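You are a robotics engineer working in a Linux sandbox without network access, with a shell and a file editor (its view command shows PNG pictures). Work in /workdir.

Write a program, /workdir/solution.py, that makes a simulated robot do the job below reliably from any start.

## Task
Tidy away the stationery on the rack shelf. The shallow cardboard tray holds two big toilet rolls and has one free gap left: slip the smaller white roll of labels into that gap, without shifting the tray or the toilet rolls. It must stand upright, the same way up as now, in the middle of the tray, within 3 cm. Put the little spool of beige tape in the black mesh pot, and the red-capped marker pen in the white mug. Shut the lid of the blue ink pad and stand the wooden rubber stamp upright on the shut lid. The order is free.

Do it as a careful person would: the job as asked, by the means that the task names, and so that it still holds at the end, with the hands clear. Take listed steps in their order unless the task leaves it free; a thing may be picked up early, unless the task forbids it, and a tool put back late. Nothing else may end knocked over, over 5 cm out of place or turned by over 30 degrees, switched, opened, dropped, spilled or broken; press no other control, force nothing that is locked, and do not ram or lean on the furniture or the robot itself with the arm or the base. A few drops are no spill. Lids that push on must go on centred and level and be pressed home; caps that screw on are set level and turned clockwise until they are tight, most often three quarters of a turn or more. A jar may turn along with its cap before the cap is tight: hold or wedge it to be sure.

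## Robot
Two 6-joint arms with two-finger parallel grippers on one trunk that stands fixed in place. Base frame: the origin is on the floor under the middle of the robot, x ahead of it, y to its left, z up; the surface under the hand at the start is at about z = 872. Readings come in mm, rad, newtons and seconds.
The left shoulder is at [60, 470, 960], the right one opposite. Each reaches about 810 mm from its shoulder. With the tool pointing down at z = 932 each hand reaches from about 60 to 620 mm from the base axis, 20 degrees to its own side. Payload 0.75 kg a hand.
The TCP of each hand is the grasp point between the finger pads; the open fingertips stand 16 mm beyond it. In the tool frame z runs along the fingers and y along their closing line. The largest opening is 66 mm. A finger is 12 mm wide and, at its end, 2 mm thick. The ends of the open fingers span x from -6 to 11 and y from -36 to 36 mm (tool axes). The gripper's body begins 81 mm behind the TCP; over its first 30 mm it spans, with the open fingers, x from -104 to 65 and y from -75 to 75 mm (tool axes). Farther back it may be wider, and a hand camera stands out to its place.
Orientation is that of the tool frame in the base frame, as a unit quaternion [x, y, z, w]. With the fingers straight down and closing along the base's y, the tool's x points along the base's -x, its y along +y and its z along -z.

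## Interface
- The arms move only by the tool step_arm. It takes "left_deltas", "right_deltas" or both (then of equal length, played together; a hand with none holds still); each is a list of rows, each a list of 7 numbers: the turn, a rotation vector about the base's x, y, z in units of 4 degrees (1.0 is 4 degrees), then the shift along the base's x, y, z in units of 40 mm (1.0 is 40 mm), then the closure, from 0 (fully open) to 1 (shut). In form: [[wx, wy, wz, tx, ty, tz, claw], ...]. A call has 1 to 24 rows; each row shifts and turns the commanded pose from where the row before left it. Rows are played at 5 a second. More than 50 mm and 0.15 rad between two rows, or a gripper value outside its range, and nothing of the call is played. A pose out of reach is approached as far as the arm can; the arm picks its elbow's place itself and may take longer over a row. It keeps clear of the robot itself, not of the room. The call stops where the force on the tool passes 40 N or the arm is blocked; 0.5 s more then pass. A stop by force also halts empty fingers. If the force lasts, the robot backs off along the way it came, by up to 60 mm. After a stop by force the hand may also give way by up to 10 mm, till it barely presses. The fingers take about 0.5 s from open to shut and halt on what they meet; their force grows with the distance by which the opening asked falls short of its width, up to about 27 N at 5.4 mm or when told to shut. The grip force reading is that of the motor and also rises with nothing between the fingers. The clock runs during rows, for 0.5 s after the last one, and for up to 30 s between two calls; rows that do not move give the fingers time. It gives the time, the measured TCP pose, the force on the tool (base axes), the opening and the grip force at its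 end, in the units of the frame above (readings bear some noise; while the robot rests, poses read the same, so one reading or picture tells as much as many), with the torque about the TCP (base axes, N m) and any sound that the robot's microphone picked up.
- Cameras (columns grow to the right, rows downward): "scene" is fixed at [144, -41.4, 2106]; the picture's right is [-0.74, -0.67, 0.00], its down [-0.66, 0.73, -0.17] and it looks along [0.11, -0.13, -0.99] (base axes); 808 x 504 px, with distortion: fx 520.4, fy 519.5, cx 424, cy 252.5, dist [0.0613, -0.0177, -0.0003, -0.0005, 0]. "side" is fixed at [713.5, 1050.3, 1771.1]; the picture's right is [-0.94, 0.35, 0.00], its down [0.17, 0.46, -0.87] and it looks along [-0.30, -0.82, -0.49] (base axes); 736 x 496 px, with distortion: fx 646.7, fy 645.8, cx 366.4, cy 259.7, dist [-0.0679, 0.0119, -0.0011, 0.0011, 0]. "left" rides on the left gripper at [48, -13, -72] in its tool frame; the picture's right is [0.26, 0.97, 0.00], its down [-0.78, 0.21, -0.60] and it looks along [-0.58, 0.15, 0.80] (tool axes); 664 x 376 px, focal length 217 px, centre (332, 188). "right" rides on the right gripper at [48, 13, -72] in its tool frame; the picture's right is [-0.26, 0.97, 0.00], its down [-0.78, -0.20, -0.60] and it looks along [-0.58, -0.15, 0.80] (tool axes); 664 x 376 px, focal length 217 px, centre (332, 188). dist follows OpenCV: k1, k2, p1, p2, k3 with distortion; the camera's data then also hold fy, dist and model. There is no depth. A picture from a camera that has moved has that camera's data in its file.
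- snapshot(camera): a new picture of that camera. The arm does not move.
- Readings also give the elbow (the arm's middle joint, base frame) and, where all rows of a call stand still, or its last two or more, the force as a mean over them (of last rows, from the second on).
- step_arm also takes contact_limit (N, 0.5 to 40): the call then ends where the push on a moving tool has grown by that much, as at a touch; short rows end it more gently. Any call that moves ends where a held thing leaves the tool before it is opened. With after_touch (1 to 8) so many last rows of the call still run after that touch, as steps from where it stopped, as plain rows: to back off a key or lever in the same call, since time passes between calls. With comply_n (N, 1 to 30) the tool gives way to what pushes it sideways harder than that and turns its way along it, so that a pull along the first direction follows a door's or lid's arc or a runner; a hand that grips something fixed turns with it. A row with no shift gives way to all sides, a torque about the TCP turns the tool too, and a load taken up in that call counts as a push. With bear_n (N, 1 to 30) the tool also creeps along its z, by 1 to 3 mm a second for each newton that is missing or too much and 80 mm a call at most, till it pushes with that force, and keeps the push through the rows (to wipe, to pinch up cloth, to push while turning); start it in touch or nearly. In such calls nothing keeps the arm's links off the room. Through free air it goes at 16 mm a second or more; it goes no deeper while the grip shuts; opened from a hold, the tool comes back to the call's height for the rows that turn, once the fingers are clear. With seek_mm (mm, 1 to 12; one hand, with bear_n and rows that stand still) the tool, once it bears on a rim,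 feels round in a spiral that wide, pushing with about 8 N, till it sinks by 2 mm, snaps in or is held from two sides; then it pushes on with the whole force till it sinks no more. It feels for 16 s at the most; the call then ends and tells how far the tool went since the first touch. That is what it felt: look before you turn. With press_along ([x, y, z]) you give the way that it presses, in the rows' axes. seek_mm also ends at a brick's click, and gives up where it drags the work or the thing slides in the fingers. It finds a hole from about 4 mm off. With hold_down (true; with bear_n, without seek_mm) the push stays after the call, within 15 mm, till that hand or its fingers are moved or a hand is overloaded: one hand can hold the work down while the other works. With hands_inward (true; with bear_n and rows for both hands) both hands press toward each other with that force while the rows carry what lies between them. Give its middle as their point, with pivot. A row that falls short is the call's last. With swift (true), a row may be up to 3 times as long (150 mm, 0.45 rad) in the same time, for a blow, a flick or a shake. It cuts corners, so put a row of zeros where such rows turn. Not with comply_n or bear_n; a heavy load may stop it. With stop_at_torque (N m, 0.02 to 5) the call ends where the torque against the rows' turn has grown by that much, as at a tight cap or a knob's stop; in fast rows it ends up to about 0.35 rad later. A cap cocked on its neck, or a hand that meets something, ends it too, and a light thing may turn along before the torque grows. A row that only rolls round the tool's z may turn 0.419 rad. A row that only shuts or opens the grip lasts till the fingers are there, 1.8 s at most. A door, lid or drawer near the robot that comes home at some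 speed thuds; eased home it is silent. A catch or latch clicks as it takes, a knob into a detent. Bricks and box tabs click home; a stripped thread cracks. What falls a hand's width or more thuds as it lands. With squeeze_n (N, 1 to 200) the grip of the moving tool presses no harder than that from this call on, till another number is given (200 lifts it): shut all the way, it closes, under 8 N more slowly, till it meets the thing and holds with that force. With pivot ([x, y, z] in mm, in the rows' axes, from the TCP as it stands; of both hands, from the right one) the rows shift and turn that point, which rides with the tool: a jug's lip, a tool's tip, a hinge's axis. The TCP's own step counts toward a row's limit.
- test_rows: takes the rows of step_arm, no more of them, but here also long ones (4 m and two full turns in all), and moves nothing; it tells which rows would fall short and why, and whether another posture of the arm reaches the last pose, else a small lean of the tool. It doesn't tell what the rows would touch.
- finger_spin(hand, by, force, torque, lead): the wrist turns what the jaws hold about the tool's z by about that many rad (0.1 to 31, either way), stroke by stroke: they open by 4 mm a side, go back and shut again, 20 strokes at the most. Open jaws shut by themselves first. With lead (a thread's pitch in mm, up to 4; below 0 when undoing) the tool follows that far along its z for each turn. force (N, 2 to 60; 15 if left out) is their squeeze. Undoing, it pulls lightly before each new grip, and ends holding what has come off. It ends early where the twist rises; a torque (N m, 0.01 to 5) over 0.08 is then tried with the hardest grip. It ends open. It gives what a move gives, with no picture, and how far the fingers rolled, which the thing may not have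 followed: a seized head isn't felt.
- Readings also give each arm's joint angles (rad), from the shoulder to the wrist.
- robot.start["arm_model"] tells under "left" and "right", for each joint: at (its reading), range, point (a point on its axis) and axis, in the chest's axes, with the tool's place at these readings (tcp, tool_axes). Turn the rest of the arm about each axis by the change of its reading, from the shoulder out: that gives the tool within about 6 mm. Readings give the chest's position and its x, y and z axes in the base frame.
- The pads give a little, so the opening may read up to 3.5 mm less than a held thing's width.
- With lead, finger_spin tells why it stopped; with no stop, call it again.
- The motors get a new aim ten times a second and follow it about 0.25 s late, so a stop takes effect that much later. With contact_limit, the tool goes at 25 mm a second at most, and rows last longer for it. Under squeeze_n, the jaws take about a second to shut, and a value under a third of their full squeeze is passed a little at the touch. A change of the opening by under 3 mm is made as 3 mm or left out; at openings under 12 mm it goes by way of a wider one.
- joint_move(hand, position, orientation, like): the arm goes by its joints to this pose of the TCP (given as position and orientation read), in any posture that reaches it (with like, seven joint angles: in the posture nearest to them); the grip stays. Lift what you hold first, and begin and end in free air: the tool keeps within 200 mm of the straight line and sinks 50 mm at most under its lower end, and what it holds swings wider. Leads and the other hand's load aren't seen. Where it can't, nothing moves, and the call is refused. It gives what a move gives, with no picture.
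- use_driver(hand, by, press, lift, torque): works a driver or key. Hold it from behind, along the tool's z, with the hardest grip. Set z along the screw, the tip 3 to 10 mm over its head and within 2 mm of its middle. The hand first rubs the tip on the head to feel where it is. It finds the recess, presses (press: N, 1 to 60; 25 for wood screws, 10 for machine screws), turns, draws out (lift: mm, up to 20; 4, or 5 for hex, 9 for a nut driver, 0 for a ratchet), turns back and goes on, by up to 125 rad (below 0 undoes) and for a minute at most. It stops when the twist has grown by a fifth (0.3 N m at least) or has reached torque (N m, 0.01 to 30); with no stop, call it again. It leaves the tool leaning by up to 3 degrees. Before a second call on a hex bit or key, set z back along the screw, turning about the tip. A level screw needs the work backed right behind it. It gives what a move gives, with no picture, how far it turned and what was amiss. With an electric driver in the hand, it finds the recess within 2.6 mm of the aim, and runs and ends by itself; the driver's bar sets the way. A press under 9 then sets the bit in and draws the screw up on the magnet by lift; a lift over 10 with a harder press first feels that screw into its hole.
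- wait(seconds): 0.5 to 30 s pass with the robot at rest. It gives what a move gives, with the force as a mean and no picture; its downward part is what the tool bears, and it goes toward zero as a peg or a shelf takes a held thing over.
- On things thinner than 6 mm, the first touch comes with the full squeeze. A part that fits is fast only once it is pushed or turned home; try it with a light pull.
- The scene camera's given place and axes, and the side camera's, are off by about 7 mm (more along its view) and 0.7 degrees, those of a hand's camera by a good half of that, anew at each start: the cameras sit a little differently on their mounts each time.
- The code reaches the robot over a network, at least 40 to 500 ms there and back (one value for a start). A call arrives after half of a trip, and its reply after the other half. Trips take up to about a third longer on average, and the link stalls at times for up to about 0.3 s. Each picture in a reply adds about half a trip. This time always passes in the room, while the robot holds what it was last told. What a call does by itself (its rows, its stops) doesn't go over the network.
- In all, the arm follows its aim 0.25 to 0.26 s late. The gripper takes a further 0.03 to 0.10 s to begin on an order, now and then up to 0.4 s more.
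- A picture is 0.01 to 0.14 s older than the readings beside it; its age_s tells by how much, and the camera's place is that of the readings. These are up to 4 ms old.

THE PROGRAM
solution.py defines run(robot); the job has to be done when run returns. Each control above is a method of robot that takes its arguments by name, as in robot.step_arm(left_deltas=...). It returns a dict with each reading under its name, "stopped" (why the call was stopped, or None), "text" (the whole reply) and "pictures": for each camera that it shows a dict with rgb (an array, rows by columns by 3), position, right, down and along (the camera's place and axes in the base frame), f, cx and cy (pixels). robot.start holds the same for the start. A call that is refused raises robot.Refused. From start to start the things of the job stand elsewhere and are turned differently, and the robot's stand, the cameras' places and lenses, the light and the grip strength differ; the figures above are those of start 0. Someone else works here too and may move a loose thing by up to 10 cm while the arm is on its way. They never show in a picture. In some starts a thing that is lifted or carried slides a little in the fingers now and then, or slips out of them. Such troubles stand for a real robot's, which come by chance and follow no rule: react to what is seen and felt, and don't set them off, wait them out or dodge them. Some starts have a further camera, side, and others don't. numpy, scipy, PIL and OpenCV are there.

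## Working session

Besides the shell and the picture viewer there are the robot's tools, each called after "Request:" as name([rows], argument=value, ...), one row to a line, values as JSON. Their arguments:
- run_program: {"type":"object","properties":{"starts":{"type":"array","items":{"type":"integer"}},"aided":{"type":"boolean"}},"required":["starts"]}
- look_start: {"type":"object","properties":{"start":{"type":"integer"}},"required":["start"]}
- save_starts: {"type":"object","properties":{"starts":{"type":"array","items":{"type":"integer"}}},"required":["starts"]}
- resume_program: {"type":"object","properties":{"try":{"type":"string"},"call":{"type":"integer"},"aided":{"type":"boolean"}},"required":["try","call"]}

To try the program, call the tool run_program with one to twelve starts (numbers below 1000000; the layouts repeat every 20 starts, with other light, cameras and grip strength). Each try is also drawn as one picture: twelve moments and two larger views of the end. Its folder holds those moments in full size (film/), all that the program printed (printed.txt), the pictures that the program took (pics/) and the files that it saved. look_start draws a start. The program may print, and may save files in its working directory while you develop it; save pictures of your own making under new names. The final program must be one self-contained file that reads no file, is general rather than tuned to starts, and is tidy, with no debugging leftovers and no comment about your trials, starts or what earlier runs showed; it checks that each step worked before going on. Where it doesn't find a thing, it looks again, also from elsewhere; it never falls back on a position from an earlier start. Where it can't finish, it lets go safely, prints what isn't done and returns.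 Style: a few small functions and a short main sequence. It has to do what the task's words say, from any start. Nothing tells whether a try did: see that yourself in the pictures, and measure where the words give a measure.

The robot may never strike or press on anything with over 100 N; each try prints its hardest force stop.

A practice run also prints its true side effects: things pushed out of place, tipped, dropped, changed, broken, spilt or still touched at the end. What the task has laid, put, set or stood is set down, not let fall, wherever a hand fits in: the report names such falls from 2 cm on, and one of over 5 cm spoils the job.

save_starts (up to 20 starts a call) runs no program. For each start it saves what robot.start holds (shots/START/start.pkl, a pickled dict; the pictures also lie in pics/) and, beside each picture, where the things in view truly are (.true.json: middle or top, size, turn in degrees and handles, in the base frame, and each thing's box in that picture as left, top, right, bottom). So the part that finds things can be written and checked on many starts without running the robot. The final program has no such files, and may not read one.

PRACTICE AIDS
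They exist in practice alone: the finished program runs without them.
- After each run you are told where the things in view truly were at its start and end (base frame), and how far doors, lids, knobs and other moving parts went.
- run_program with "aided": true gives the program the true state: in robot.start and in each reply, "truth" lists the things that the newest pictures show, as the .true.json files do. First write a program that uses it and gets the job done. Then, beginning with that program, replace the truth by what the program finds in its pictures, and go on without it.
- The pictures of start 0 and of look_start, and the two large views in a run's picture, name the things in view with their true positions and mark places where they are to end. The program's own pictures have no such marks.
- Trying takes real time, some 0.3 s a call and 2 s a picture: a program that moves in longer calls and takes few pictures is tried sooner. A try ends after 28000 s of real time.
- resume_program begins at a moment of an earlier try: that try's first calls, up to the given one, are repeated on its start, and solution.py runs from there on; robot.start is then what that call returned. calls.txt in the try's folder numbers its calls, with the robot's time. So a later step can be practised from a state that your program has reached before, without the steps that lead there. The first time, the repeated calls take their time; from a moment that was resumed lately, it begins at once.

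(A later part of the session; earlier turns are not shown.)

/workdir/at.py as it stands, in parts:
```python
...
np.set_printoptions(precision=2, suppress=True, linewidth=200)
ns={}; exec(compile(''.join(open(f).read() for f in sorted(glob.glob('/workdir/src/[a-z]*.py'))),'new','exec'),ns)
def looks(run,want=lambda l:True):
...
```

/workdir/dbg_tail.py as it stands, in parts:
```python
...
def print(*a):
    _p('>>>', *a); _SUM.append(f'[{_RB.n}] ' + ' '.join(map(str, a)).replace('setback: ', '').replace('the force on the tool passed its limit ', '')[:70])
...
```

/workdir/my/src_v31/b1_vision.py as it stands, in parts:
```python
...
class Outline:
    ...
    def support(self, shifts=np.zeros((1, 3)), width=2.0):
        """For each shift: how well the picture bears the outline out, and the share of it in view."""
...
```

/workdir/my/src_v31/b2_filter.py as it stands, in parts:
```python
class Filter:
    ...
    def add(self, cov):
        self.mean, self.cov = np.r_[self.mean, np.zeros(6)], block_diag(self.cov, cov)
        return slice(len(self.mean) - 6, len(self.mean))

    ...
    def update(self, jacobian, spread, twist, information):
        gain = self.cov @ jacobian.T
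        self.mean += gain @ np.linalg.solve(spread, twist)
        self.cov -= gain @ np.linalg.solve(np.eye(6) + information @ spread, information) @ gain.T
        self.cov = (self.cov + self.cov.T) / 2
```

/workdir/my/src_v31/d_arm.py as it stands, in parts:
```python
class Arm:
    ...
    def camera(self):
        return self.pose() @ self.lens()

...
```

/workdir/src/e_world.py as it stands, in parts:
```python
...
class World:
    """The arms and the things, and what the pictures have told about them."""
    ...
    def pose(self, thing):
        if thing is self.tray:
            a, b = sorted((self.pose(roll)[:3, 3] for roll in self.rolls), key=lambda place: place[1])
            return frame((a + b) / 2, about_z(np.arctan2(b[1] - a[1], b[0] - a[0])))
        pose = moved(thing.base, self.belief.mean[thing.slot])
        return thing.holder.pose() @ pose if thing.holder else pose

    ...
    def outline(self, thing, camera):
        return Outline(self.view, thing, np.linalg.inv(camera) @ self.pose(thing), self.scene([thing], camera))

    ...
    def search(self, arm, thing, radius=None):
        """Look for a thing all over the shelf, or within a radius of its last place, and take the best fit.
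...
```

Request:
run_program(starts=[260,261,262,263,264,265,266,267,268,269,270,271])

```text
start 260: the program ran to its end; ended at 482 s after 223 calls; force stops 0; side effects: none; picture: runs/053_start260/film.png
truly, at the start (base frame, mm): label roll middle [287.0, -283.0, 898.0], turned -60.0 degrees; delivery tray top [448.0, -250.0, 876.0], turned -90.0 degrees; tape roll on its spool middle [309.0, -152.0, 893.0], turned 136.0 degrees; pen pot middle [549.0, -18.0, 921.0], turned -17.0 degrees; marker pen middle [361.0, -442.0, 881.0], turned -179.0 degrees; mug middle [416.0, -587.0, 919.0], turned -111.0 degrees; ink pad lid middle [334.0, 104.0, 916.0], turned to 100.2 degrees (shut 0.0, open 180.0); rubber stamp middle [279.0, -6.0, 911.0], turned 152.0 degrees; ink pad middle [383.0, 101.0, 879.0], turned 87.0 degrees; toilet roll middle [448.0, -160.0, 925.0], turned -90.0 degrees; toilet roll middle [448.0, -340.0, 925.0], turned -90.0 degrees; cardboard tray middle [448.0, -250.0, 887.0], turned -90.0 degrees; family pad pack middle [597.0, 285.0, 924.0], turned -93.0 degrees; day pad pack middle [638.0, -251.0, 914.0], turned -87.0 degrees
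truly, at the end (base frame, mm): label roll middle [431.0, -250.0, 902.0], turned -49.0 degrees; tape roll on its spool middle [542.0, -27.0, 897.0], turned -130.0 degrees; pen pot middle [549.0, -18.0, 921.0], turned -17.0 degrees; marker pen middle [422.0, -571.0, 946.0], turned -61.0 degrees; mug middle [416.0, -587.0, 919.0], turned -111.0 degrees; ink pad lid middle [386.0, 100.0, 887.0], turned to -0.0 degrees (shut 0.0, open 180.0); rubber stamp middle [388.0, 101.0, 928.0], turned 87.0 degrees; ink pad middle [386.0, 100.0, 879.0], turned 87.0 degrees; toilet roll middle [448.0, -340.0, 925.0], turned -90.0 degrees; cardboard tray middle [448.0, -250.0, 887.0], turned -90.0 degrees; toilet roll middle [448.0, -160.0, 925.0], turned -90.0 degrees; family pad pack middle [597.0, 285.0, 924.0], turned -93.0 degrees
truly, parts that move: ink pad lid turns from 0 (shut) to 180 (open) degrees: 100.2 at the start, -0 to 100.2 on the way, -0 at the end; bench scale tare button slides from 0 (shut) to 2 (open) mm: -0 at the start, -0 to -0 on the way, -0 at the end; scanner power switch turns from -10 (shut) to 10 (open) degrees: -10 at the start, -10 to -10 on the way, -10 at the end
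[223] all done | real 1249

start 261: the program ran to its end; ended at 567 s after 217 calls; force stops 0; side effects: none; picture: runs/053_start261/film.png
truly, at the start (base frame, mm): label roll middle [266.0, -322.0, 898.0], turned -175.0 degrees; delivery tray top [470.0, -282.0, 876.0], turned -90.0 degrees; tape roll on its spool middle [341.0, -112.0, 893.0], turned 55.0 degrees; pen pot middle [537.0, -21.0, 921.0], turned -53.0 degrees; marker pen middle [387.0, -517.0, 881.0], turned -22.0 degrees; mug middle [569.0, -531.0, 919.0], turned -52.0 degrees; ink pad lid middle [346.0, 79.0, 916.0], turned to 100.2 degrees (shut 0.0, open 180.0); rubber stamp middle [426.0, -100.0, 911.0], turned 9.0 degrees; ink pad middle [367.0, 123.0, 879.0], turned 154.0 degrees; toilet roll middle [470.0, -372.0, 925.0], turned -90.0 degrees; toilet roll middle [470.0, -192.0, 925.0], turned -90.0 degrees; cardboard tray middle [470.0, -282.0, 887.0], turned -90.0 degrees; day pad pack middle [660.0, -283.0, 914.0], turned -87.0 degrees; family pad pack middle [619.0, 253.0, 924.0], turned -93.0 degrees
truly, at the end (base frame, mm): label roll middle [454.0, -282.0, 902.0], turned -163.0 degrees; delivery tray top [470.0, -282.0, 876.0], turned -90.0 degrees; tape roll on its spool middle [535.0, -12.0, 896.0], turned 144.0 degrees; pen pot middle [537.0, -21.0, 921.0], turned -53.0 degrees; marker pen middle [556.0, -517.0, 946.0], turned 47.0 degrees; mug middle [569.0, -531.0, 919.0], turned -52.0 degrees; ink pad lid middle [368.0, 123.0, 887.0], turned to -0.0 degrees (shut 0.0, open 180.0); rubber stamp middle [365.0, 123.0, 928.0], turned 102.0 degrees; ink pad middle [368.0, 123.0, 879.0], turned 154.0 degrees; toilet roll middle [470.0, -372.0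, 925.0], turned -90.0 degrees; cardboard tray middle [470.0, -282.0, 887.0], turned -90.0 degrees; toilet roll middle [470.0, -192.0, 925.0], turned -90.0 degrees
truly, parts that move: ink pad lid turns from 0 (shut) to 180 (open) degrees: 100.2 at the start, -0 to 100.2 on the way, -0 at the end; bench scale tare button slides from 0 (shut) to 2 (open) mm: -0 at the start, -0 to -0 on the way, -0 at the end; scanner power switch turns from -10 (shut) to 10 (open) degrees: -10 at the start, -10 to -10 on the way, -10 at the end
[217] all done | real 1365

start 262: the program ran to its end; ended at 505 s after 218 calls; force stops 0; side effects: none; picture: runs/053_start262/film.png
truly, at the start (base frame, mm): label roll middle [288.0, -322.0, 898.0], turned 85.0 degrees; delivery tray top [470.0, -296.0, 876.0], turned -90.0 degrees; tape roll on its spool middle [268.0, -213.0, 893.0], turned 137.0 degrees; pen pot middle [552.0, -27.0, 921.0], turned -157.0 degrees; marker pen middle [274.0, -516.0, 881.0], turned 87.0 degrees; mug middle [458.0, -516.0, 919.0], turned 174.0 degrees; ink pad lid middle [364.0, 80.0, 916.0], turned to 100.2 degrees (shut 0.0, open 180.0); rubber stamp middle [379.0, -5.0, 911.0], turned 173.0 degrees; ink pad middle [388.0, 122.0, 879.0], turned 150.0 degrees; toilet roll middle [470.0, -206.0, 925.0], turned -90.0 degrees; toilet roll middle [470.0, -386.0, 925.0], turned -90.0 degrees; cardboard tray middle [470.0, -296.0, 887.0], turned -90.0 degrees
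truly, at the end (base frame, mm): label roll middle [454.0, -295.0, 902.0], turned 95.0 degrees; delivery tray top [470.0, -296.0, 876.0], turned -90.0 degrees; tape roll on its spool middle [543.0, -29.0, 897.0], turned 16.0 degrees; pen pot middle [552.0, -27.0, 921.0], turned -157.0 degrees; marker pen middle [475.0, -518.0, 946.0], turned 48.0 degrees; mug middle [458.0, -516.0, 919.0], turned 174.0 degrees; ink pad lid middle [390.0, 122.0, 887.0], turned to -0.0 degrees (shut 0.0, open 180.0); rubber stamp middle [391.0, 119.0, 928.0], turned 148.0 degrees; ink pad middle [390.0, 122.0, 879.0], turned 150.0 degrees; toilet roll middle [470.0, -386.0, 925.0], turned -90.0 degrees; cardboard tray middle [470.0, -296.0, 887.0], turned -90.0 degrees; toilet roll middle [470.0, -206.0, 925.0], turned -90.0 degrees
truly, parts that move: ink pad lid turns from 0 (shut) to 180 (open) degrees: 100.2 at the start, -0 to 100.2 on the way, -0 at the end; bench scale tare button slides from 0 (shut) to 2 (open) mm: -0 at the start, -0 to -0 on the way, -0 at the end; scanner power switch turns from -10 (shut) to 10 (open) degrees: -10 at the start, -10 to -10 on the way, -10 at the end; soap pump slides from 0 (shut) to 13 (open) mm: -0 at the start, -0 to -0 on the way, -0 at the end
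[218] all done | real 1276

start 263: the program ran to its end; ended at 493 s after 221 calls; force stops 0; side effects: none; picture: runs/053_start263/film.png
truly, at the start (base frame, mm): label roll middle [284.0, -342.0, 898.0], turned 8.0 degrees; delivery tray top [470.0, -306.0, 876.0], turned -90.0 degrees; tape roll on its spool middle [270.0, -183.0, 893.0], turned -169.0 degrees; pen pot middle [546.0, -46.0, 921.0], turned 151.0 degrees; marker pen middle [293.0, -632.0, 881.0], turned 53.0 degrees; mug middle [556.0, -637.0, 919.0], turned -67.0 degrees; ink pad lid middle [423.0, 112.0, 916.0], turned to 100.2 degrees (shut 0.0, open 180.0); rubber stamp middle [271.0, -89.0, 911.0], turned -6.0 degrees; ink pad middle [376.0, 124.0, 879.0], turned -105.0 degrees; toilet roll middle [470.0, -216.0, 925.0], turned -90.0 degrees; toilet roll middle [470.0, -396.0, 925.0], turned -90.0 degrees; cardboard tray middle [470.0, -306.0, 887.0], turned -90.0 degrees
truly, at the end (base frame, mm): label roll middle [451.0, -308.0, 902.0], turned 179.0 degrees; tape roll on its spool middle [538.0, -45.0, 896.0], turned -179.0 degrees; pen pot middle [546.0, -46.0, 921.0], turned 151.0 degrees; marker pen middle [571.0, -625.0, 946.0], turned 162.0 degrees; mug middle [556.0, -637.0, 919.0], turned -67.0 degrees; ink pad lid middle [375.0, 124.0, 887.0], turned to -0.0 degrees (shut 0.0, open 180.0); rubber stamp middle [379.0, 125.0, 928.0], turned 72.0 degrees; ink pad middle [375.0, 124.0, 879.0], turned -105.0 degrees; toilet roll middle [470.0, -396.0, 925.0], turned -90.0 degrees; cardboard tray middle [470.0, -306.0, 887.0], turned -90.0 degrees; toilet roll middle [470.0, -216.0, 925.0], turned -90.0 degrees
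truly, parts that move: ink pad lid turns from 0 (shut) to 180 (open) degrees: 100.2 at the start, -0 to 100.2 on the way, -0 at the end; bench scale tare button slides from 0 (shut) to 2 (open) mm: -0 at the start, -0 to -0 on the way, -0 at the end; green flask flip lid turns from 0 (shut) to 125 (open) degrees: 0.6 at the start, 0.6 to 0.6 on the way, 0.6 at the end; scanner power switch turns from -10 (shut) to 10 (open) degrees: -10 at the start, -10 to -10 on the way, -10 at the end
[221] all done | real 1332

start 264: the program ran to its end; ended at 611 s after 250 calls; force stops 0; side effects: none; picture: runs/053_start264/film.png
truly, at the start (base frame, mm): label roll middle [282.0, -330.0, 898.0], turned -145.0 degrees; delivery tray top [473.0, -306.0, 876.0], turned -91.0 degrees; tape roll on its spool middle [292.0, -196.0, 893.0], turned 164.0 degrees; pen pot middle [556.0, -24.0, 921.0], turned 170.0 degrees; marker pen middle [399.0, -560.0, 881.0], turned 138.0 degrees; mug middle [560.0, -551.0, 919.0], turned -36.0 degrees; ink pad lid middle [390.0, 105.0, 916.0], turned to 100.2 degrees (shut 0.0, open 180.0); rubber stamp middle [392.0, -70.0, 911.0], turned 170.0 degrees; ink pad middle [428.0, 74.0, 879.0], turned 51.0 degrees; toilet roll middle [474.0, -216.0, 925.0], turned -91.0 degrees; toilet roll middle [472.0, -396.0, 925.0], turned -91.0 degrees; cardboard tray middle [473.0, -306.0, 887.0], turned -91.0 degrees; day pad pack middle [660.0, -289.0, 914.0], turned -87.0 degrees
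truly, at the end (base frame, mm): label roll middle [453.0, -303.0, 902.0], turned 148.0 degrees; delivery tray top [473.0, -306.0, 876.0], turned -91.0 degrees; tape roll on its spool middle [554.0, -15.0, 897.0], turned -103.0 degrees; pen pot middle [556.0, -24.0, 921.0], turned 170.0 degrees; marker pen middle [548.0, -537.0, 946.0], turned 48.0 degrees; mug middle [560.0, -551.0, 919.0], turned -36.0 degrees; ink pad lid middle [431.0, 73.0, 887.0], turned to -0.0 degrees (shut 0.0, open 180.0); rubber stamp middle [432.0, 75.0, 928.0], turned -131.0 degrees; ink pad middle [431.0, 73.0, 879.0], turned 50.0 degrees; toilet roll middle [472.0, -396.0, 925.0], turned -91.0 degrees; cardboard tray middle [473.0, -306.0, 887.0], turned -91.0 degrees; toilet roll middle [474.0, -216.0, 925.0], turned -91.0 degrees
truly, parts that move: ink pad lid turns from 0 (shut) to 180 (open) degrees: 100.2 at the start, -0 to 100.2 on the way, -0 at the end; bench scale tare button slides from 0 (shut) to 2 (open) mm: -0 at the start, -0 to -0 on the way, -0 at the end; green flask flip lid turns from 0 (shut) to 125 (open) degrees: 0.6 at the start, 0.6 to 0.6 on the way, 0.6 at the end; scanner power switch turns from -10 (shut) to 10 (open) degrees: -10 at the start, -10 to -10 on the way, -10 at the end
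[22] the label roll is not to be seen; [40] the label roll has moved; [250] all done | real 1394

start 265: the program ran to its end; ended at 557 s after 247 calls; force stops 0; side effects: none; picture: runs/053_start265/film.png
truly, at the start (base frame, mm): label roll middle [320.0, -336.0, 898.0], turned -107.0 degrees; delivery tray top [470.0, -289.0, 876.0], turned -90.0 degrees; tape roll on its spool middle [326.0, -239.0, 893.0], turned -180.0 degrees; pen pot middle [562.0, -16.0, 921.0], turned 169.0 degrees; marker pen middle [338.0, -511.0, 881.0], turned -5.0 degrees; mug middle [535.0, -562.0, 919.0], turned -22.0 degrees; ink pad lid middle [383.0, 26.0, 916.0], turned to 100.2 degrees (shut 0.0, open 180.0); rubber stamp middle [285.0, -150.0, 911.0], turned -88.0 degrees; ink pad middle [364.0, 72.0, 879.0], turned -158.0 degrees; toilet roll middle [470.0, -379.0, 925.0], turned -90.0 degrees; toilet roll middle [470.0, -199.0, 925.0], turned -90.0 degrees; cardboard tray middle [470.0, -289.0, 887.0], turned -90.0 degrees; day pad pack middle [660.0, -289.0, 914.0], turned -87.0 degrees
truly, at the end (base frame, mm): label roll middle [454.0, -289.0, 902.0], turned -99.0 degrees; tape roll on its spool middle [565.0, -14.0, 896.0], turned -129.0 degrees; pen pot middle [559.0, -16.0, 921.0], turned 171.0 degrees; marker pen middle [516.0, -554.0, 946.0], turned 35.0 degrees; mug middle [535.0, -562.0, 919.0], turned -22.0 degrees; ink pad lid middle [363.0, 72.0, 887.0], turned to -0.0 degrees (shut 0.0, open 180.0); rubber stamp middle [365.0, 74.0, 928.0], turned -79.0 degrees; ink pad middle [363.0, 72.0, 879.0], turned -158.0 degrees; toilet roll middle [470.0, -379.0, 925.0], turned -90.0 degrees; cardboard tray middle [470.0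, -289.0, 887.0], turned -90.0 degrees; toilet roll middle [470.0, -199.0, 925.0], turned -90.0 degrees
truly, parts that move: ink pad lid turns from 0 (shut) to 180 (open) degrees: 100.2 at the start, -0 to 100.2 on the way, -0 at the end; bench scale tare button slides from 0 (shut) to 2 (open) mm: -0 at the start, -0 to -0 on the way, -0 at the end; scanner power switch turns from -10 (shut) to 10 (open) degrees: -10 at the start, -10 to -10 on the way, -10 at the end
[76] the tape spool is not to be seen; [247] all done | real 1404

start 266: the program ran to its end; ended at 467 s after 212 calls; force stops 0; side effects: none; picture: runs/053_start266/film.png
truly, at the start (base frame, mm): label roll middle [340.0, -343.0, 898.0], turned 94.0 degrees; delivery tray top [470.0, -314.0, 876.0], turned -90.0 degrees; tape roll on its spool middle [274.0, -203.0, 893.0], turned 38.0 degrees; pen pot middle [540.0, -62.0, 921.0], turned -112.0 degrees; marker pen middle [405.0, -551.0, 881.0], turned -83.0 degrees; mug middle [497.0, -558.0, 919.0], turned 109.0 degrees; ink pad lid middle [358.0, 71.0, 916.0], turned to 100.2 degrees (shut 0.0, open 180.0); rubber stamp middle [303.0, -54.0, 911.0], turned 4.0 degrees; ink pad middle [367.0, 23.0, 879.0], turned 11.0 degrees; toilet roll middle [470.0, -404.0, 925.0], turned -90.0 degrees; toilet roll middle [470.0, -224.0, 925.0], turned -90.0 degrees; cardboard tray middle [470.0, -314.0, 887.0], turned -90.0 degrees
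truly, at the end (base frame, mm): label roll middle [450.0, -314.0, 902.0], turned -90.0 degrees; tape roll on its spool middle [534.0, -65.0, 896.0], turned -110.0 degrees; pen pot middle [540.0, -62.0, 921.0], turned -112.0 degrees; marker pen middle [502.0, -573.0, 946.0], turned 48.0 degrees; mug middle [497.0, -558.0, 919.0], turned 109.0 degrees; ink pad lid middle [368.0, 22.0, 887.0], turned to -0.0 degrees (shut 0.0, open 180.0); rubber stamp middle [370.0, 22.0, 928.0], turned 12.0 degrees; ink pad middle [368.0, 22.0, 879.0], turned 11.0 degrees; toilet roll middle [470.0, -404.0, 925.0], turned -90.0 degrees; cardboard tray middle [470.0, -314.0, 887.0], turned -90.0 degrees; toilet roll middle [470.0, -224.0, 925.0], turned -90.0 degrees
truly, parts that move: ink pad lid turns from 0 (shut) to 180 (open) degrees: 100.2 at the start, -0 to 100.2 on the way, -0 at the end; bench scale tare button slides from 0 (shut) to 2 (open) mm: -0 at the start, -0 to -0 on the way, -0 at the end; scanner power switch turns from -10 (shut) to 10 (open) degrees: -10 at the start, -10 to -10 on the way, -10 at the end
[212] all done | real 1193

start 267: the program ran to its end; ended at 559 s after 210 calls; force stops 0; side effects: none; picture: runs/053_start267/film.png
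truly, at the start (base frame, mm): label roll middle [273.0, -349.0, 898.0], turned 161.0 degrees; delivery tray top [470.0, -320.0, 876.0], turned -90.0 degrees; tape roll on its spool middle [265.0, -257.0, 893.0], turned 32.0 degrees; pen pot middle [541.0, -103.0, 921.0], turned -80.0 degrees; marker pen middle [359.0, -388.0, 881.0], turned -94.0 degrees; mug middle [452.0, -538.0, 919.0], turned -176.0 degrees; ink pad lid middle [490.0, 91.0, 916.0], turned to 100.2 degrees (shut 0.0, open 180.0); rubber stamp middle [397.0, -76.0, 911.0], turned 51.0 degrees; ink pad middle [460.0, 52.0, 879.0], turned -37.0 degrees; toilet roll middle [470.0, -230.0, 925.0], turned -90.0 degrees; toilet roll middle [470.0, -410.0, 925.0], turned -90.0 degrees; cardboard tray middle [470.0, -320.0, 887.0], turned -90.0 degrees; day pad pack middle [660.0, -320.0, 914.0], turned -87.0 degrees; long pad pack middle [659.0, -177.0, 913.0], turned -92.0 degrees
truly, at the end (base frame, mm): label roll middle [450.0, -321.0, 902.0], turned 177.0 degrees; tape roll on its spool middle [550.0, -104.0, 897.0], turned 22.0 degrees; pen pot middle [541.0, -103.0, 921.0], turned -80.0 degrees; marker pen middle [481.0, -522.0, 946.0], turned -133.0 degrees; mug middle [452.0, -538.0, 919.0], turned -176.0 degrees; ink pad lid middle [458.0, 53.0, 887.0], turned to -0.0 degrees (shut 0.0, open 180.0); rubber stamp middle [459.0, 54.0, 928.0], turned 120.0 degrees; ink pad middle [458.0, 53.0, 879.0], turned -37.0 degrees; toilet roll middle [470.0, -410.0, 925.0], turned -90.0 degrees; cardboard tray middle [470.0, -320.0, 887.0], turned -90.0 degrees; toilet roll middle [470.0, -230.0, 925.0], turned -90.0 degrees
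truly, parts that move: ink pad lid turns from 0 (shut) to 180 (open) degrees: 100.2 at the start, -0 to 100.2 on the way, -0 at the end; bench scale tare button slides from 0 (shut) to 2 (open) mm: -0 at the start, -0 to -0 on the way, -0 at the end
[210] all done | real 1314

start 268: the program ran to its end; ended at 559 s after 230 calls; force stops 0; side effects: none; picture: runs/053_start268/film.png
truly, at the start (base frame, mm): label roll middle [299.0, -302.0, 898.0], turned 140.0 degrees; delivery tray top [470.0, -280.0, 876.0], turned -90.0 degrees; tape roll on its spool middle [275.0, -158.0, 893.0], turned 0.0 degrees; pen pot middle [533.0, -31.0, 921.0], turned -104.0 degrees; marker pen middle [313.0, -517.0, 881.0], turned -25.0 degrees; mug middle [516.0, -576.0, 919.0], turned -149.0 degrees; ink pad lid middle [346.0, 115.0, 916.0], turned to 100.2 degrees (shut 0.0, open 180.0); rubber stamp middle [350.0, -85.0, 911.0], turned -79.0 degrees; ink pad middle [309.0, 147.0, 879.0], turned -131.0 degrees; toilet roll middle [470.0, -370.0, 925.0], turned -90.0 degrees; toilet roll middle [470.0, -190.0, 925.0], turned -90.0 degrees; cardboard tray middle [470.0, -280.0, 887.0], turned -90.0 degrees; day pad pack middle [660.0, -281.0, 914.0], turned -87.0 degrees; long pad pack middle [659.0, -137.0, 913.0], turned -92.0 degrees; family pad pack middle [619.0, 255.0, 924.0], turned -93.0 degrees
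truly, at the end (base frame, mm): label roll middle [453.0, -280.0, 902.0], turned -47.0 degrees; delivery tray top [470.0, -280.0, 876.0], turned -90.0 degrees; tape roll on its spool middle [526.0, -29.0, 896.0], turned 120.0 degrees; pen pot middle [533.0, -31.0, 921.0], turned -104.0 degrees; marker pen middle [546.0, -553.0, 945.0], turned -140.0 degrees; mug middle [516.0, -576.0, 919.0], turned -149.0 degrees; ink pad lid middle [310.0, 145.0, 887.0], turned to -0.0 degrees (shut 0.0, open 180.0); rubber stamp middle [311.0, 147.0, 928.0], turned 51.0 degrees; ink pad middle [310.0, 145.0, 879.0], turned -131.0 degrees; toilet roll middle [470.0, -370.0, 925.0], turned -90.0 degrees; cardboard tray middle [470.0, -280.0, 887.0], turned -90.0 degrees; toilet roll middle [470.0, -190.0, 925.0], turned -90.0 degrees
truly, parts that move: ink pad lid turns from 0 (shut) to 180 (open) degrees: 100.2 at the start, -0 to 100.2 on the way, -0 at the end; bench scale tare button slides from 0 (shut) to 2 (open) mm: -0 at the start, -0 to -0 on the way, -0 at the end; scanner power switch turns from -10 (shut) to 10 (open) degrees: -10 at the start, -10 to -10 on the way, -10 at the end
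[170] the marker pen has moved; [230] all done | real 1379

start 269: the program ran to its end; ended at 568 s after 215 calls; force stops 0; side effects: none; picture: runs/053_start269/film.png
truly, at the start (base frame, mm): label roll middle [351.0, -288.0, 898.0], turned 152.0 degrees; delivery tray top [488.0, -250.0, 876.0], turned -90.0 degrees; tape roll on its spool middle [292.0, -182.0, 893.0], turned -174.0 degrees; pen pot middle [536.0, -17.0, 921.0], turned -125.0 degrees; marker pen middle [312.0, -447.0, 881.0], turned -171.0 degrees; mug middle [475.0, -497.0, 919.0], turned 29.0 degrees; ink pad lid middle [379.0, -1.0, 916.0], turned to 100.2 degrees (shut 0.0, open 180.0); rubber stamp middle [244.0, 1.0, 911.0], turned -93.0 degrees; ink pad middle [355.0, 42.0, 879.0], turned -151.0 degrees; toilet roll middle [488.0, -340.0, 925.0], turned -90.0 degrees; toilet roll middle [488.0, -160.0, 925.0], turned -90.0 degrees; cardboard tray middle [488.0, -250.0, 887.0], turned -90.0 degrees; day pad pack middle [678.0, -251.0, 914.0], turned -87.0 degrees; family pad pack middle [637.0, 285.0, 924.0], turned -93.0 degrees
truly, at the end (base frame, mm): label roll middle [475.0, -250.0, 902.0], turned 168.0 degrees; delivery tray top [488.0, -250.0, 876.0], turned -90.0 degrees; tape roll on its spool middle [537.0, -26.0, 896.0], turned -75.0 degrees; pen pot middle [536.0, -17.0, 921.0], turned -125.0 degrees; marker pen middle [461.0, -504.0, 946.0], turned 60.0 degrees; mug middle [475.0, -497.0, 919.0], turned 29.0 degrees; ink pad lid middle [354.0, 42.0, 887.0], turned to -0.0 degrees (shut 0.0, open 180.0); rubber stamp middle [354.0, 43.0, 928.0], turned -151.0 degrees; ink pad middle [354.0, 42.0, 879.0], turned -151.0 degrees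; toilet roll middle [488.0, -340.0, 925.0], turned -90.0 degrees; cardboard tray middle [488.0, -250.0, 887.0], turned -90.0 degrees; toilet roll middle [488.0, -160.0, 925.0], turned -90.0 degrees; family pad pack middle [637.0, 285.0, 924.0], turned -93.0 degrees
truly, parts that move: ink pad lid turns from 0 (shut) to 180 (open) degrees: 100.2 at the start, -0 to 100.2 on the way, -0 at the end; bench scale tare button slides from 0 (shut) to 2 (open) mm: -0 at the start, -0 to -0 on the way, -0 at the end
[215] all done | real 1246

start 270: the program ran to its end; ended at 506 s after 218 calls; force stops 0; side effects: none; picture: runs/053_start270/film.png
truly, at the start (base frame, mm): label roll middle [285.0, -286.0, 898.0], turned 98.0 degrees; delivery tray top [470.0, -268.0, 876.0], turned -90.0 degrees; tape roll on its spool middle [347.0, -170.0, 893.0], turned -17.0 degrees; pen pot middle [561.0, -28.0, 921.0], turned -132.0 degrees; marker pen middle [366.0, -577.0, 881.0], turned 40.0 degrees; mug middle [555.0, -593.0, 919.0], turned -52.0 degrees; ink pad lid middle [400.0, 124.0, 916.0], turned to 100.2 degrees (shut 0.0, open 180.0); rubber stamp middle [273.0, -106.0, 911.0], turned 9.0 degrees; ink pad middle [423.0, 167.0, 879.0], turned 152.0 degrees; toilet roll middle [470.0, -178.0, 925.0], turned -90.0 degrees; toilet roll middle [470.0, -358.0, 925.0], turned -90.0 degrees; cardboard tray middle [470.0, -268.0, 887.0], turned -90.0 degrees; family pad pack middle [619.0, 267.0, 924.0], turned -93.0 degrees; day pad pack middle [660.0, -268.0, 914.0], turned -87.0 degrees; long pad pack middle [659.0, -125.0, 913.0], turned -92.0 degrees
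truly, at the end (base frame, mm): label roll middle [453.0, -269.0, 902.0], turned 109.0 degrees; delivery tray top [470.0, -268.0, 876.0], turned -90.0 degrees; tape roll on its spool middle [566.0, -21.0, 896.0], turned 100.0 degrees; pen pot middle [561.0, -28.0, 921.0], turned -132.0 degrees; marker pen middle [545.0, -580.0, 946.0], turned -95.0 degrees; mug middle [555.0, -593.0, 919.0], turned -52.0 degrees; ink pad lid middle [423.0, 167.0, 887.0], turned to -0.0 degrees (shut 0.0, open 180.0); rubber stamp middle [423.0, 164.0, 928.0], turned -29.0 degrees; ink pad middle [423.0, 167.0, 879.0], turned 152.0 degrees; toilet roll middle [470.0, -358.0, 925.0], turned -90.0 degrees; cardboard tray middle [470.0, -268.0, 887.0], turned -90.0 degrees; toilet roll middle [470.0, -178.0, 925.0], turned -90.0 degrees; family pad pack middle [619.0, 267.0, 924.0], turned -93.0 degrees
truly, parts that move: ink pad lid turns from 0 (shut) to 180 (open) degrees: 100.2 at the start, -0 to 100.2 on the way, -0 at the end; bench scale tare button slides from 0 (shut) to 2 (open) mm: -0 at the start, -0 to -0 on the way, -0 at the end; black flask flip lid turns from 0 (shut) to 125 (open) degrees: 0.5 at the start, 0.5 to 0.5 on the way, 0.5 at the end; green flask flip lid turns from 0 (shut) to 125 (open) degrees: 0.6 at the start, 0.6 to 0.6 on the way, 0.6 at the end; green flask lock ring turns from 0 (shut) to 120 (open) degrees: 0 at the start, 0 to 0 on the way, 0 at the end; scanner power switch turns from -10 (shut) to 10 (open) degrees: -10 at the start, -10 to -10 on the way, -10 at the end
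[218] all done | real 1339

start 271: the program ran to its end; ended at 581 s after 251 calls; force stops 0; side effects: none; picture: runs/053_start271/film.png
truly, at the start (base frame, mm): label roll middle [288.0, -326.0, 898.0], turned -5.0 degrees; delivery tray top [470.0, -287.0, 876.0], turned -90.0 degrees; tape roll on its spool middle [279.0, -206.0, 893.0], turned 46.0 degrees; pen pot middle [554.0, -54.0, 921.0], turned -63.0 degrees; marker pen middle [386.0, -529.0, 881.0], turned -160.0 degrees; mug middle [630.0, -514.0, 919.0], turned 95.0 degrees; ink pad lid middle [464.0, 118.0, 916.0], turned to 100.2 degrees (shut 0.0, open 180.0); rubber stamp middle [340.0, -110.0, 911.0], turned -168.0 degrees; ink pad middle [510.0, 137.0, 879.0], turned 112.0 degrees; toilet roll middle [470.0, -197.0, 925.0], turned -90.0 degrees; toilet roll middle [470.0, -377.0, 925.0], turned -90.0 degrees; cardboard tray middle [470.0, -287.0, 887.0], turned -90.0 degrees
truly, at the end (base frame, mm): label roll middle [454.0, -285.0, 902.0], turned -31.0 degrees; tape roll on its spool middle [547.0, -55.0, 896.0], turned -100.0 degrees; pen pot middle [554.0, -54.0, 921.0], turned -63.0 degrees; marker pen middle [643.0, -516.0, 946.0], turned -133.0 degrees; mug middle [630.0, -514.0, 919.0], turned 96.0 degrees; ink pad lid middle [510.0, 136.0, 887.0], turned to -0.0 degrees (shut 0.0, open 180.0); rubber stamp middle [512.0, 137.0, 928.0], turned -72.0 degrees; ink pad middle [510.0, 136.0, 879.0], turned 112.0 degrees; toilet roll middle [470.0, -377.0, 925.0], turned -90.0 degrees; cardboard tray middle [470.0, -287.0, 887.0], turned -90.0 degrees; toilet roll middle [470.0, -197.0, 925.0], turned -90.0 degrees
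truly, parts that move: ink pad lid turns from 0 (shut) to 180 (open) degrees: 100.2 at the start, -0 to 100.2 on the way, -0 at the end; bench scale tare button slides from 0 (shut) to 2 (open) mm: -0 at the start, -0 to -0 on the way, -0 at the end; scanner power switch turns from -10 (shut) to 10 (open) degrees: -10 at the start, -10 to -10 on the way, -10 at the end
[25] the label roll has moved; [58] the label roll has slid in the fingers; [251] all done | real 1368
```

```bash
cd /workdir && export OMP_NUM_THREADS=1; cat > my/d11.py <<'EOF'
import sys,time; sys.path.insert(0,'/workdir')
from at import *
globals().update({k:v for k,v in ns.items() if k!='run'})
run,name,a,b=sys.argv[1],sys.argv[2],int(sys.argv[3]),int(sys.argv[4])
out=[]
for n,w,arm,T in looks(run,lambda l:a<=l['n']<=b):
    t=getattr(w,name)
    if t.base is not None: P=w.pose(t); out.append(f"{n}:{P[:3,3].round().astype(int).tolist()}{'h' if t.holder else ''}t{np.degrees(np.arccos(min(1,P[2,2]))):.0f}".replace(' ',''))
print(run,*out)
EOF
python my/d11.py 053_start264 labels 10 62; python my/d11.py 053_start271 labels 14 80; python my/d11.py 053_start265 tape 66 130; sed -n '/^\[52\]/,/^\[7[0-9]\]/p' runs/053_start271/dbg.txt | cut -c1-150
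```

```text
053_start264 10:[279,-328,872]t0 12:[279,-329,872]t0 14:[279,-329,872]t0 16:[279,-329,872]t0 19:[279,-328,872]t0 22:[279,-328,872]t0 27:[279,-328,872]t0 29:[279,-328,872]t0 31:[294,-409,873]t0 33:[294,-409,873]t1 34:[294,-409,873]t1 37:[291,-417,876]t12 40:[295,-410,872]t0 44:[294,-410,872]t0 46:[294,-410,872]t0 48:[295,-409,872]t0 50:[295,-409,872]t0 51:[295,-409,872]t0 54:[293,-406,871]t4 57:[293,-406,871]t5 61:[293,-406,871]t5
053_start271 14:[291,-324,872]t0 16:[291,-324,872]t0 18:[292,-325,872]t0 19:[292,-325,872]t0 22:[292,-324,872]t0 25:[355,-300,872]t0 30:[355,-300,872]t0 32:[354,-299,872]t0 34:[353,-299,872]t0 36:[353,-299,872]t0 37:[353,-299,872]t0 41:[363,-298,875]t13 44:[362,-297,875]t12 48:[362,-296,875]t12 51:[359,-299,887]ht14 55:[413,-450,1015]ht8 58:[427,-292,991]ht7 61:[422,-445,1019]ht11 65:[421,-284,989]ht2 68:[435,-285,951]ht0 71:[445,-286,915]ht1 75:[453,-287,886]ht1
053_start265 67:[329,-239,872]t0 70:[329,-239,872]t0 76:[329,-239,872]t0 80:[329,-239,872]t0 81:[329,-239,872]t0 84:[332,-239,871]t6 87:[330,-239,871]t3 91:[330,-239,871]t3 94:[330,-240,883]ht1 97:[499,83,1026]ht34 100:[572,-4,1032]ht6 102:[565,-9,992]ht1 104:[565,-10,958]ht4 107:[568,-13,929]ht3 114:[565,-11,917]t3 117:[565,-11,917]t3 122:[565,-11,917]t3 125:[565,-11,917]t3 127:[565,-11,917]t3
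```

```bash
cd /workdir && export OMP_NUM_THREADS=1 && python - <<'EOF'
import cv2,numpy as np
L=[('053_start264',31),('053_start264',37),('053_start264',40),('053_start271',37),('053_start271',41),('053_start271',48),('053_start265',70),('053_start265',76),('053_start265',84)]
ims=[cv2.resize(cv2.imread(f'runs/{r}/ov_{n:03d}.jpg'),None,fx=.75,fy=.75) for r,n in L]
cv2.imwrite('my/a.jpg',np.vstack([np.hstack(ims[i:i+3]) for i in (0,3,6)]))
EOF
grep -A14 '^\[34\]' runs/053_start264/dbg.txt | cut -c1-150;  grep -A16 '^\[37\]' runs/053_start271/dbg.txt | cut -c1-150; grep -A12 '^\[70\]' runs/053_start265/dbg.txt | cut -c1-150
```

```text
[34] r3 [ 311. -417. 1079.] w66 3s: toil .66/.4 labe .76/1.0 mug .43/1.0 mark .79/1.0
      plan 35.0 [-0.98]
      plan 35.1 [0.43]
== label roll: right tool z [  1. -23. -97.] q [ 31. -14. 133. -14.  68. -22.] (6s)
[37] r3 [ 277. -390.  987.] w66 2s: toil .66/.4 labe .51/1.0 mug .43/.3 mark .77/1.0 stam .83/.5
   [38] grip 38 -> 38.0
[40] r3 [ 279. -389.  955.] w38 13s: labe .76/.9 mark .74/1.0
>>> setback: the label roll has moved
   [42] grip 66.0 -> 66.0
[44] r3 [ 458. -409. 1073.] w66 2s: toil .82/1.0 toil .69/.3 mug .65/1.0 tape .82/1.0
[46] r3 [ 464. -229. 1079.] w66 2s: toil .81/1.0 ink  .72/.3@100 mesh .73/1.0 tape .82/.5
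[48] r3 [ 306. -395. 1082.] w66 3s: toil .77/.6 toil .71/1.0 labe .71/1.0 mug .44/1.0 mesh .51/.8 mark .83/1.0 stam .81/.6
[50] r3 [ 306. -393. 1075.] w66 4s: toil .76/.6 toil .70/1.0 labe .71/1.0 mug .44/.9 mesh .48/.8 mark .83/1.0 stam .80/.7
[51] r3 [ 306. -393. 1075.] w66 3s: toil .76/.6 toil .70/1.0 labe .70/1.0 mug .44/.9 mesh .46/.8 mark .83/1.0 stam .79/.7
      plan 34.8 [0.27]
[37] r3 [ 372. -301. 1077.] w66 2s: toil .85/.9 toil .70/.3 labe .81/1.0 mug .34/.8 mark .77/.7
      plan 34.6 [0.76]
      plan 31.2 [-1.39]
== label roll: right tool z [ 24.  -0. -97.] q [  34.   -9.  128.  -13.   51. -126.] (10s)
[41] r3 [ 339. -319.  990.] w66 2s: toil .73/.3 labe .69/.9 tape .83/.5
   [42] grip 38 -> 38.0
[44] r3 [ 343. -318.  955.] w38 2s: toil .70/.3 labe .49/.8
   [45] settle x1 err [-0.3 -0.3 -0.4] F[1. 0. 8.]
   [47] settle x1 err [ 0.1 -0.5  0.7] F[ 2.  1. 10.]
[48] r3 [ 342. -319.  929.] w38 1s: labe .42/.7
   [49] grip 0 -> 25.1
[51] r3 [ 338. -320.  941.] w25 1s: labe .43/.7 stam .71/.4
[55] r3 [ 426. -432. 1073.] w25 2s: toil .85/.8 mug .38/.5 mark .83/.3
      plan 34.0 [-1.39]
   [57] settle x1 err [0.1 0.5 0. ] F[19.  8.  6.]
[58] r3 [ 438. -292. 1050.] w25 3s: labe .45/.7 toil .64/.3 toil .87/.4 tape .88/1.0 mark .73/.6
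>>> setback: the label roll has slid in the fingers
[70] r3 [ 331. -241.  949.] w18 2s: toil .61/.3 tape .53/1.0 stam .60/.6
   [71] settle x1 err [-0.8  0.3 -0.1] F[ 3. -0.  6.]
   [75] settle x3 err [0.3 2.1 1. ] F[ 5. -0. 13.]
[76] r3 [ 331. -239.  924.] w19 19s: !tape .20/.8
>>> setback: the tape spool is not to be seen
   [78] grip 66.0 -> 66.0
[80] r3 [ 333. -219. 1040.] w66 3s: toil .63/.5 ink  .79/1.0@100 labe .59/1.0 mesh .50/.4 tape .85/1.0 stam .81/.7
[81] r3 [ 333. -219. 1040.] w66 3s: toil .64/.5 ink  .80/1.0@100 labe .59/1.0 mesh .51/.4 tape .85/1.0 stam .82/.7
      plan 71.0 [1.75, 0.28, -0.32, 4.52, 3.89, 44.94]
      plan 62.1 [1.78, 0.2, -0.23, 5.82, 2.82, 45.07]
      plan 47.8 [2.13, 0.1, -0.11, 6.88, 6.05, 39.04]
      plan 42.7 [-1.21, -0.0, -0.0, 3.31, 2.71, 39.3]
== tape spool: right tool z [ 74.  -8. -67.] q [ 64.  -1. 135. -65.  52. 114.] (113s)
```

View /workdir/my/a.jpg

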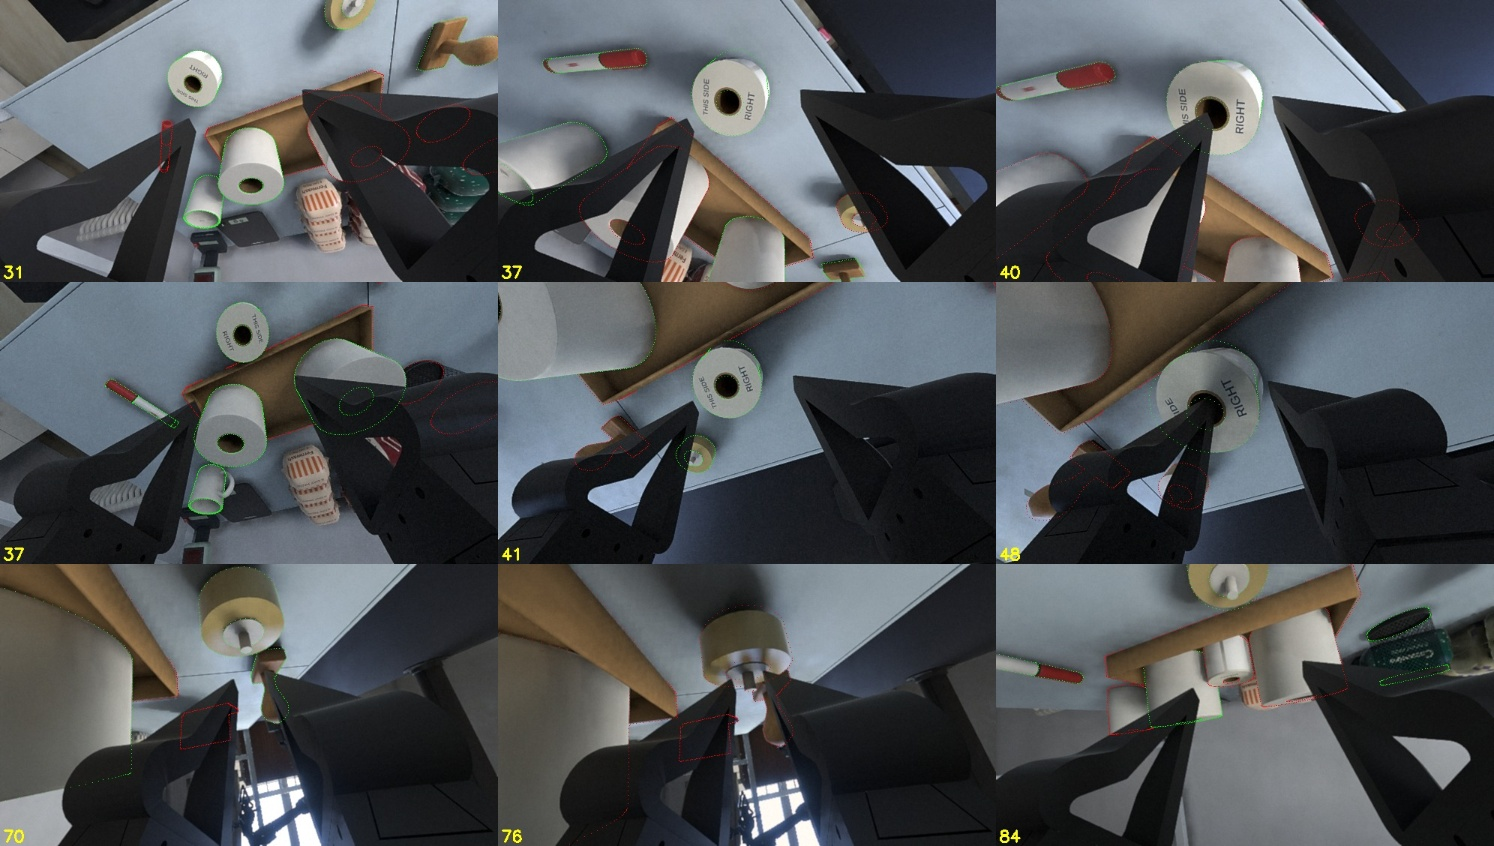

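```bash
cd /workdir && export OMP_NUM_THREADS=1 && cat > my/d12.py <<'EOF'
import sys,time; sys.path.insert(0,'/workdir')
from at import *
import glob,os
globals().update({k:v for k,v in ns.items() if k!='run'})
_f,_e=World.fit,World.expect; rec=[]; cur={}
def expect(s,t,p,sigma,holder=None): cur['up']=sigma[2]>1; _e(s,t,p,sigma,holder)
def fit(s,arm,t,start,least,iv):
    r=_f(s,arm,t,start,least,iv)
    if r and r[1]>0.6: rec.append((cur['up'],r[0],np.degrees(np.arccos(min(1,s.pose(t)[2,2])))))
    return r
World.fit,World.expect=fit,expect
N={'labels':'label roll','tape':'tape roll on its spool','pen':'marker pen','stamp':'rubber stamp'}
for run in sorted(os.path.basename(p) for pat in sys.argv[2:] for p in glob.glob('/workdir/runs/'+pat)):
    out=[]; seen=set()
    for n,w,arm,T in looks(run):
        if arm.load: continue
        for name in N:
            t=getattr(w,name)
            if t.missing or t.holder: continue
            tilt=T.get(N[name],{}).get('tilt') if T else None
            if sys.argv[1]=='tilted':
                if not t.handled or w.pose(t)[2,2]>0.985: continue
            elif name in seen: continue
            cam=np.linalg.inv(arm.camera())@w.pose(t)
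            if not 200<np.linalg.norm(cam[:3,3])<290 or np.hypot(*(arm.camera()-w.pose(t))[:2,3])>90 or w.outline(t,arm.camera()).support()[1][0]<0.9: continue
            key=(name,tuple((w.pose(t)[:2,3]//30).tolist()))
            if key in seen: continue
            seen.add(name); seen.add(key); rec.clear(); w.search(arm,t,95)
            a=max([r[1] for r in rec if not r[0]],default=0); b=max([r[1:] for r in rec if r[0]],default=(0,0))
            out.append(f'{name[:3]}{n} {a:.2f}{b[0]-a:+.2f} t{b[1]:.0f}'+(f'/{tilt}' if tilt is not None else ''))
    print(run[:3],run[-3:],' | '.join(out),flush=True)
EOF
timeout 560 python my/d12.py plain '053_*' 2>&1 | tail -30
```

```text
053 260 lab22 1.05+0.04 t17 | tap62 1.13+0.00 t2 | sta124 1.09+0.00 t0 | pen168 0.99-0.01 t3
053 261 lab22 1.00-0.01 t17 | tap63 1.09-0.00 t3 | sta123 0.88-0.00 t1 | pen164 0.99+0.03 t6
053 262 lab22 0.96+0.02 t16 | tap63 1.07+0.00 t2 | sta124 1.06+0.00 t1 | pen164 1.00+0.00 t2
053 263 lab14 1.11-0.01 t1 | tap56 1.14+0.00 t2 | sta119 1.11+0.00 t1 | pen159 0.97+0.00 t1
053 264 lab14 1.02+0.00 t16 | tap91 1.07+0.02 t6 | sta151 1.09-0.00 t0 | pen193 1.06+0.00 t1
053 265 lab22 1.04-0.00 t1 | tap64 1.04+0.04 t7 | sta143 1.05-0.00 t0 | pen187 0.98+0.01 t4
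053 266 lab12 0.93+0.07 t14 | tap54 1.04+0.03 t8 | sta118 1.03+0.00 t1 | pen158 0.97+0.02 t4
053 267 lab14 0.97+0.03 t13 | tap56 1.11-0.00 t0 | sta115 1.08-0.00 t0 | pen157 0.97+0.01 t5
053 268 lab22 0.98+0.02 t16 | tap65 1.05+0.03 t8 | sta122 1.05+0.00 t0 | pen164 0.94+0.01 t7
053 269 lab12 1.04+0.01 t16 | tap55 1.12-0.00 t2 | sta115 1.08+0.00 t0 | pen159 1.01-0.01 t4
053 270 lab14 1.02-0.01 t2 | tap53 1.08+0.00 t1 | sta117 1.08-0.00 t0 | pen162 0.97+0.01 t2
053 271 lab18 1.01+0.02 t16 | tap89 1.12-0.00 t1 | sta154 1.11-0.00 t0 | pen196 0.95+0.01 t7
```

```bash
cd /workdir && export OMP_NUM_THREADS=1 && ls -d runs/02[15]_*/looks.pkl runs/03[2-9]_*/looks.pkl runs/04[345]_*/looks.pkl | tr '\n' ' '; timeout 560 python my/d12.py tilted '021_*' '025_*' '045_*' 2>&1 | tail -30
```

```text
runs/021_start16/looks.pkl runs/021_start19/looks.pkl runs/025_start121/looks.pkl runs/025_start123/looks.pkl runs/025_start126/looks.pkl runs/025_start129/looks.pkl runs/025_start131/looks.pkl runs/025_start134/looks.pkl runs/025_start136/looks.pkl runs/025_start17/looks.pkl runs/033_start216/looks.pkl runs/033_start219/looks.pkl runs/034_start100/looks.pkl runs/034_start107/looks.pkl runs/034_start116/looks.pkl runs/035_start116/looks.pkl runs/036_start116/looks.pkl runs/037_start100/looks.pkl runs/037_start107/looks.pkl runs/037_start116/looks.pkl runs/038_start103/looks.pkl runs/038_start106/looks.pkl runs/038_start112/looks.pkl runs/038_start119/looks.pkl runs/039_start112/looks.pkl runs/045_start240/looks.pkl 021 t16 
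Traceback (most recent call last):
  File "/workdir/my/d12.py", line 15, in <module>
    for n,w,arm,T in looks(run):
                     ~~~~~^^^^^
  File "/workdir/at.py", line 9, in looks
    for l in pickle.load(open(f'/workdir/runs/{run}/looks.pkl','rb')):
                         ~~~~^^^^^^^^^^^^^^^^^^^^^^^^^^^^^^^^^^^^^^^
FileNotFoundError: [Errno 2] No such file or directory: '/workdir/runs/021_start17/looks.pkl'
```

```bash
cd /workdir && export OMP_NUM_THREADS=1 && timeout 560 python my/d12.py tilted '021_start19' '025_*' '045_*' '038_*' 2>&1 | tail -30
```

```text
021 t19 
025 121 tap125 1.06-0.00 t28/28
025 123 sta186 1.00+0.03 t94/89
025 126 tap118 1.08+0.01 t45/44
025 129 sta183 0.00+0.00 t0/120
025 131 lab105 0.00+0.00 t0/90 | lab277 0.00+0.64 t60/90 | lab644 0.00+0.00 t0/90
025 134 sta182 0.86+0.15 t80/89
025 136 sta181 1.07+0.00 t81/89
025 t17 sta206 0.85+0.03 t92/111 | pen281 0.94-0.01 t25/72
038 103 
038 106 
038 112 
038 119 
045 240 
```

```bash
cd /workdir && export OMP_NUM_THREADS=1 && sed -i "s/rec.append((cur\['up'\],/rec.append((cur['up'] or s.pose(t)[2,2]<0.9999,/" my/d12.py && sed -i 's/key=(name,tuple((w.pose(t)\[:2,3\]\/\/30).tolist()))/key=(name,n\/\/6)/' my/d12.py && timeout 560 python my/d12.py tilted '021_start19' '025_start12*' '025_start13[46]' '025_start17' '045_*' 2>&1 | tail -30
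```

```text
021 t19 
025 121 tap125 0.76+0.30 t28/28
025 123 sta186 0.00+1.02 t94/89
025 126 tap118 0.72+0.37 t45/44
025 129 sta183 0.00+0.00 t0/120
025 134 sta182 0.00+1.01 t80/89 | sta195 0.00+1.01 t80/89 | sta218 0.67+0.33 t79/89 | sta240 0.00+1.02 t80/89 | sta263 0.00+1.01 t80/89 | sta364 0.63+0.38 t81/89 | sta385 0.00+1.01 t80/89 | sta406 0.66+0.35 t80/89 | sta426 0.00+1.01 t79/89 | sta446 0.00+1.02 t80/89 | sta466 0.00+1.01 t82/89
025 136 sta181 0.00+1.07 t81/89
025 t17 sta206 0.00+0.88 t92/111 | pen281 0.00+0.94 t22/72 | pen284 0.00+0.94 t22/72
045 240 
```

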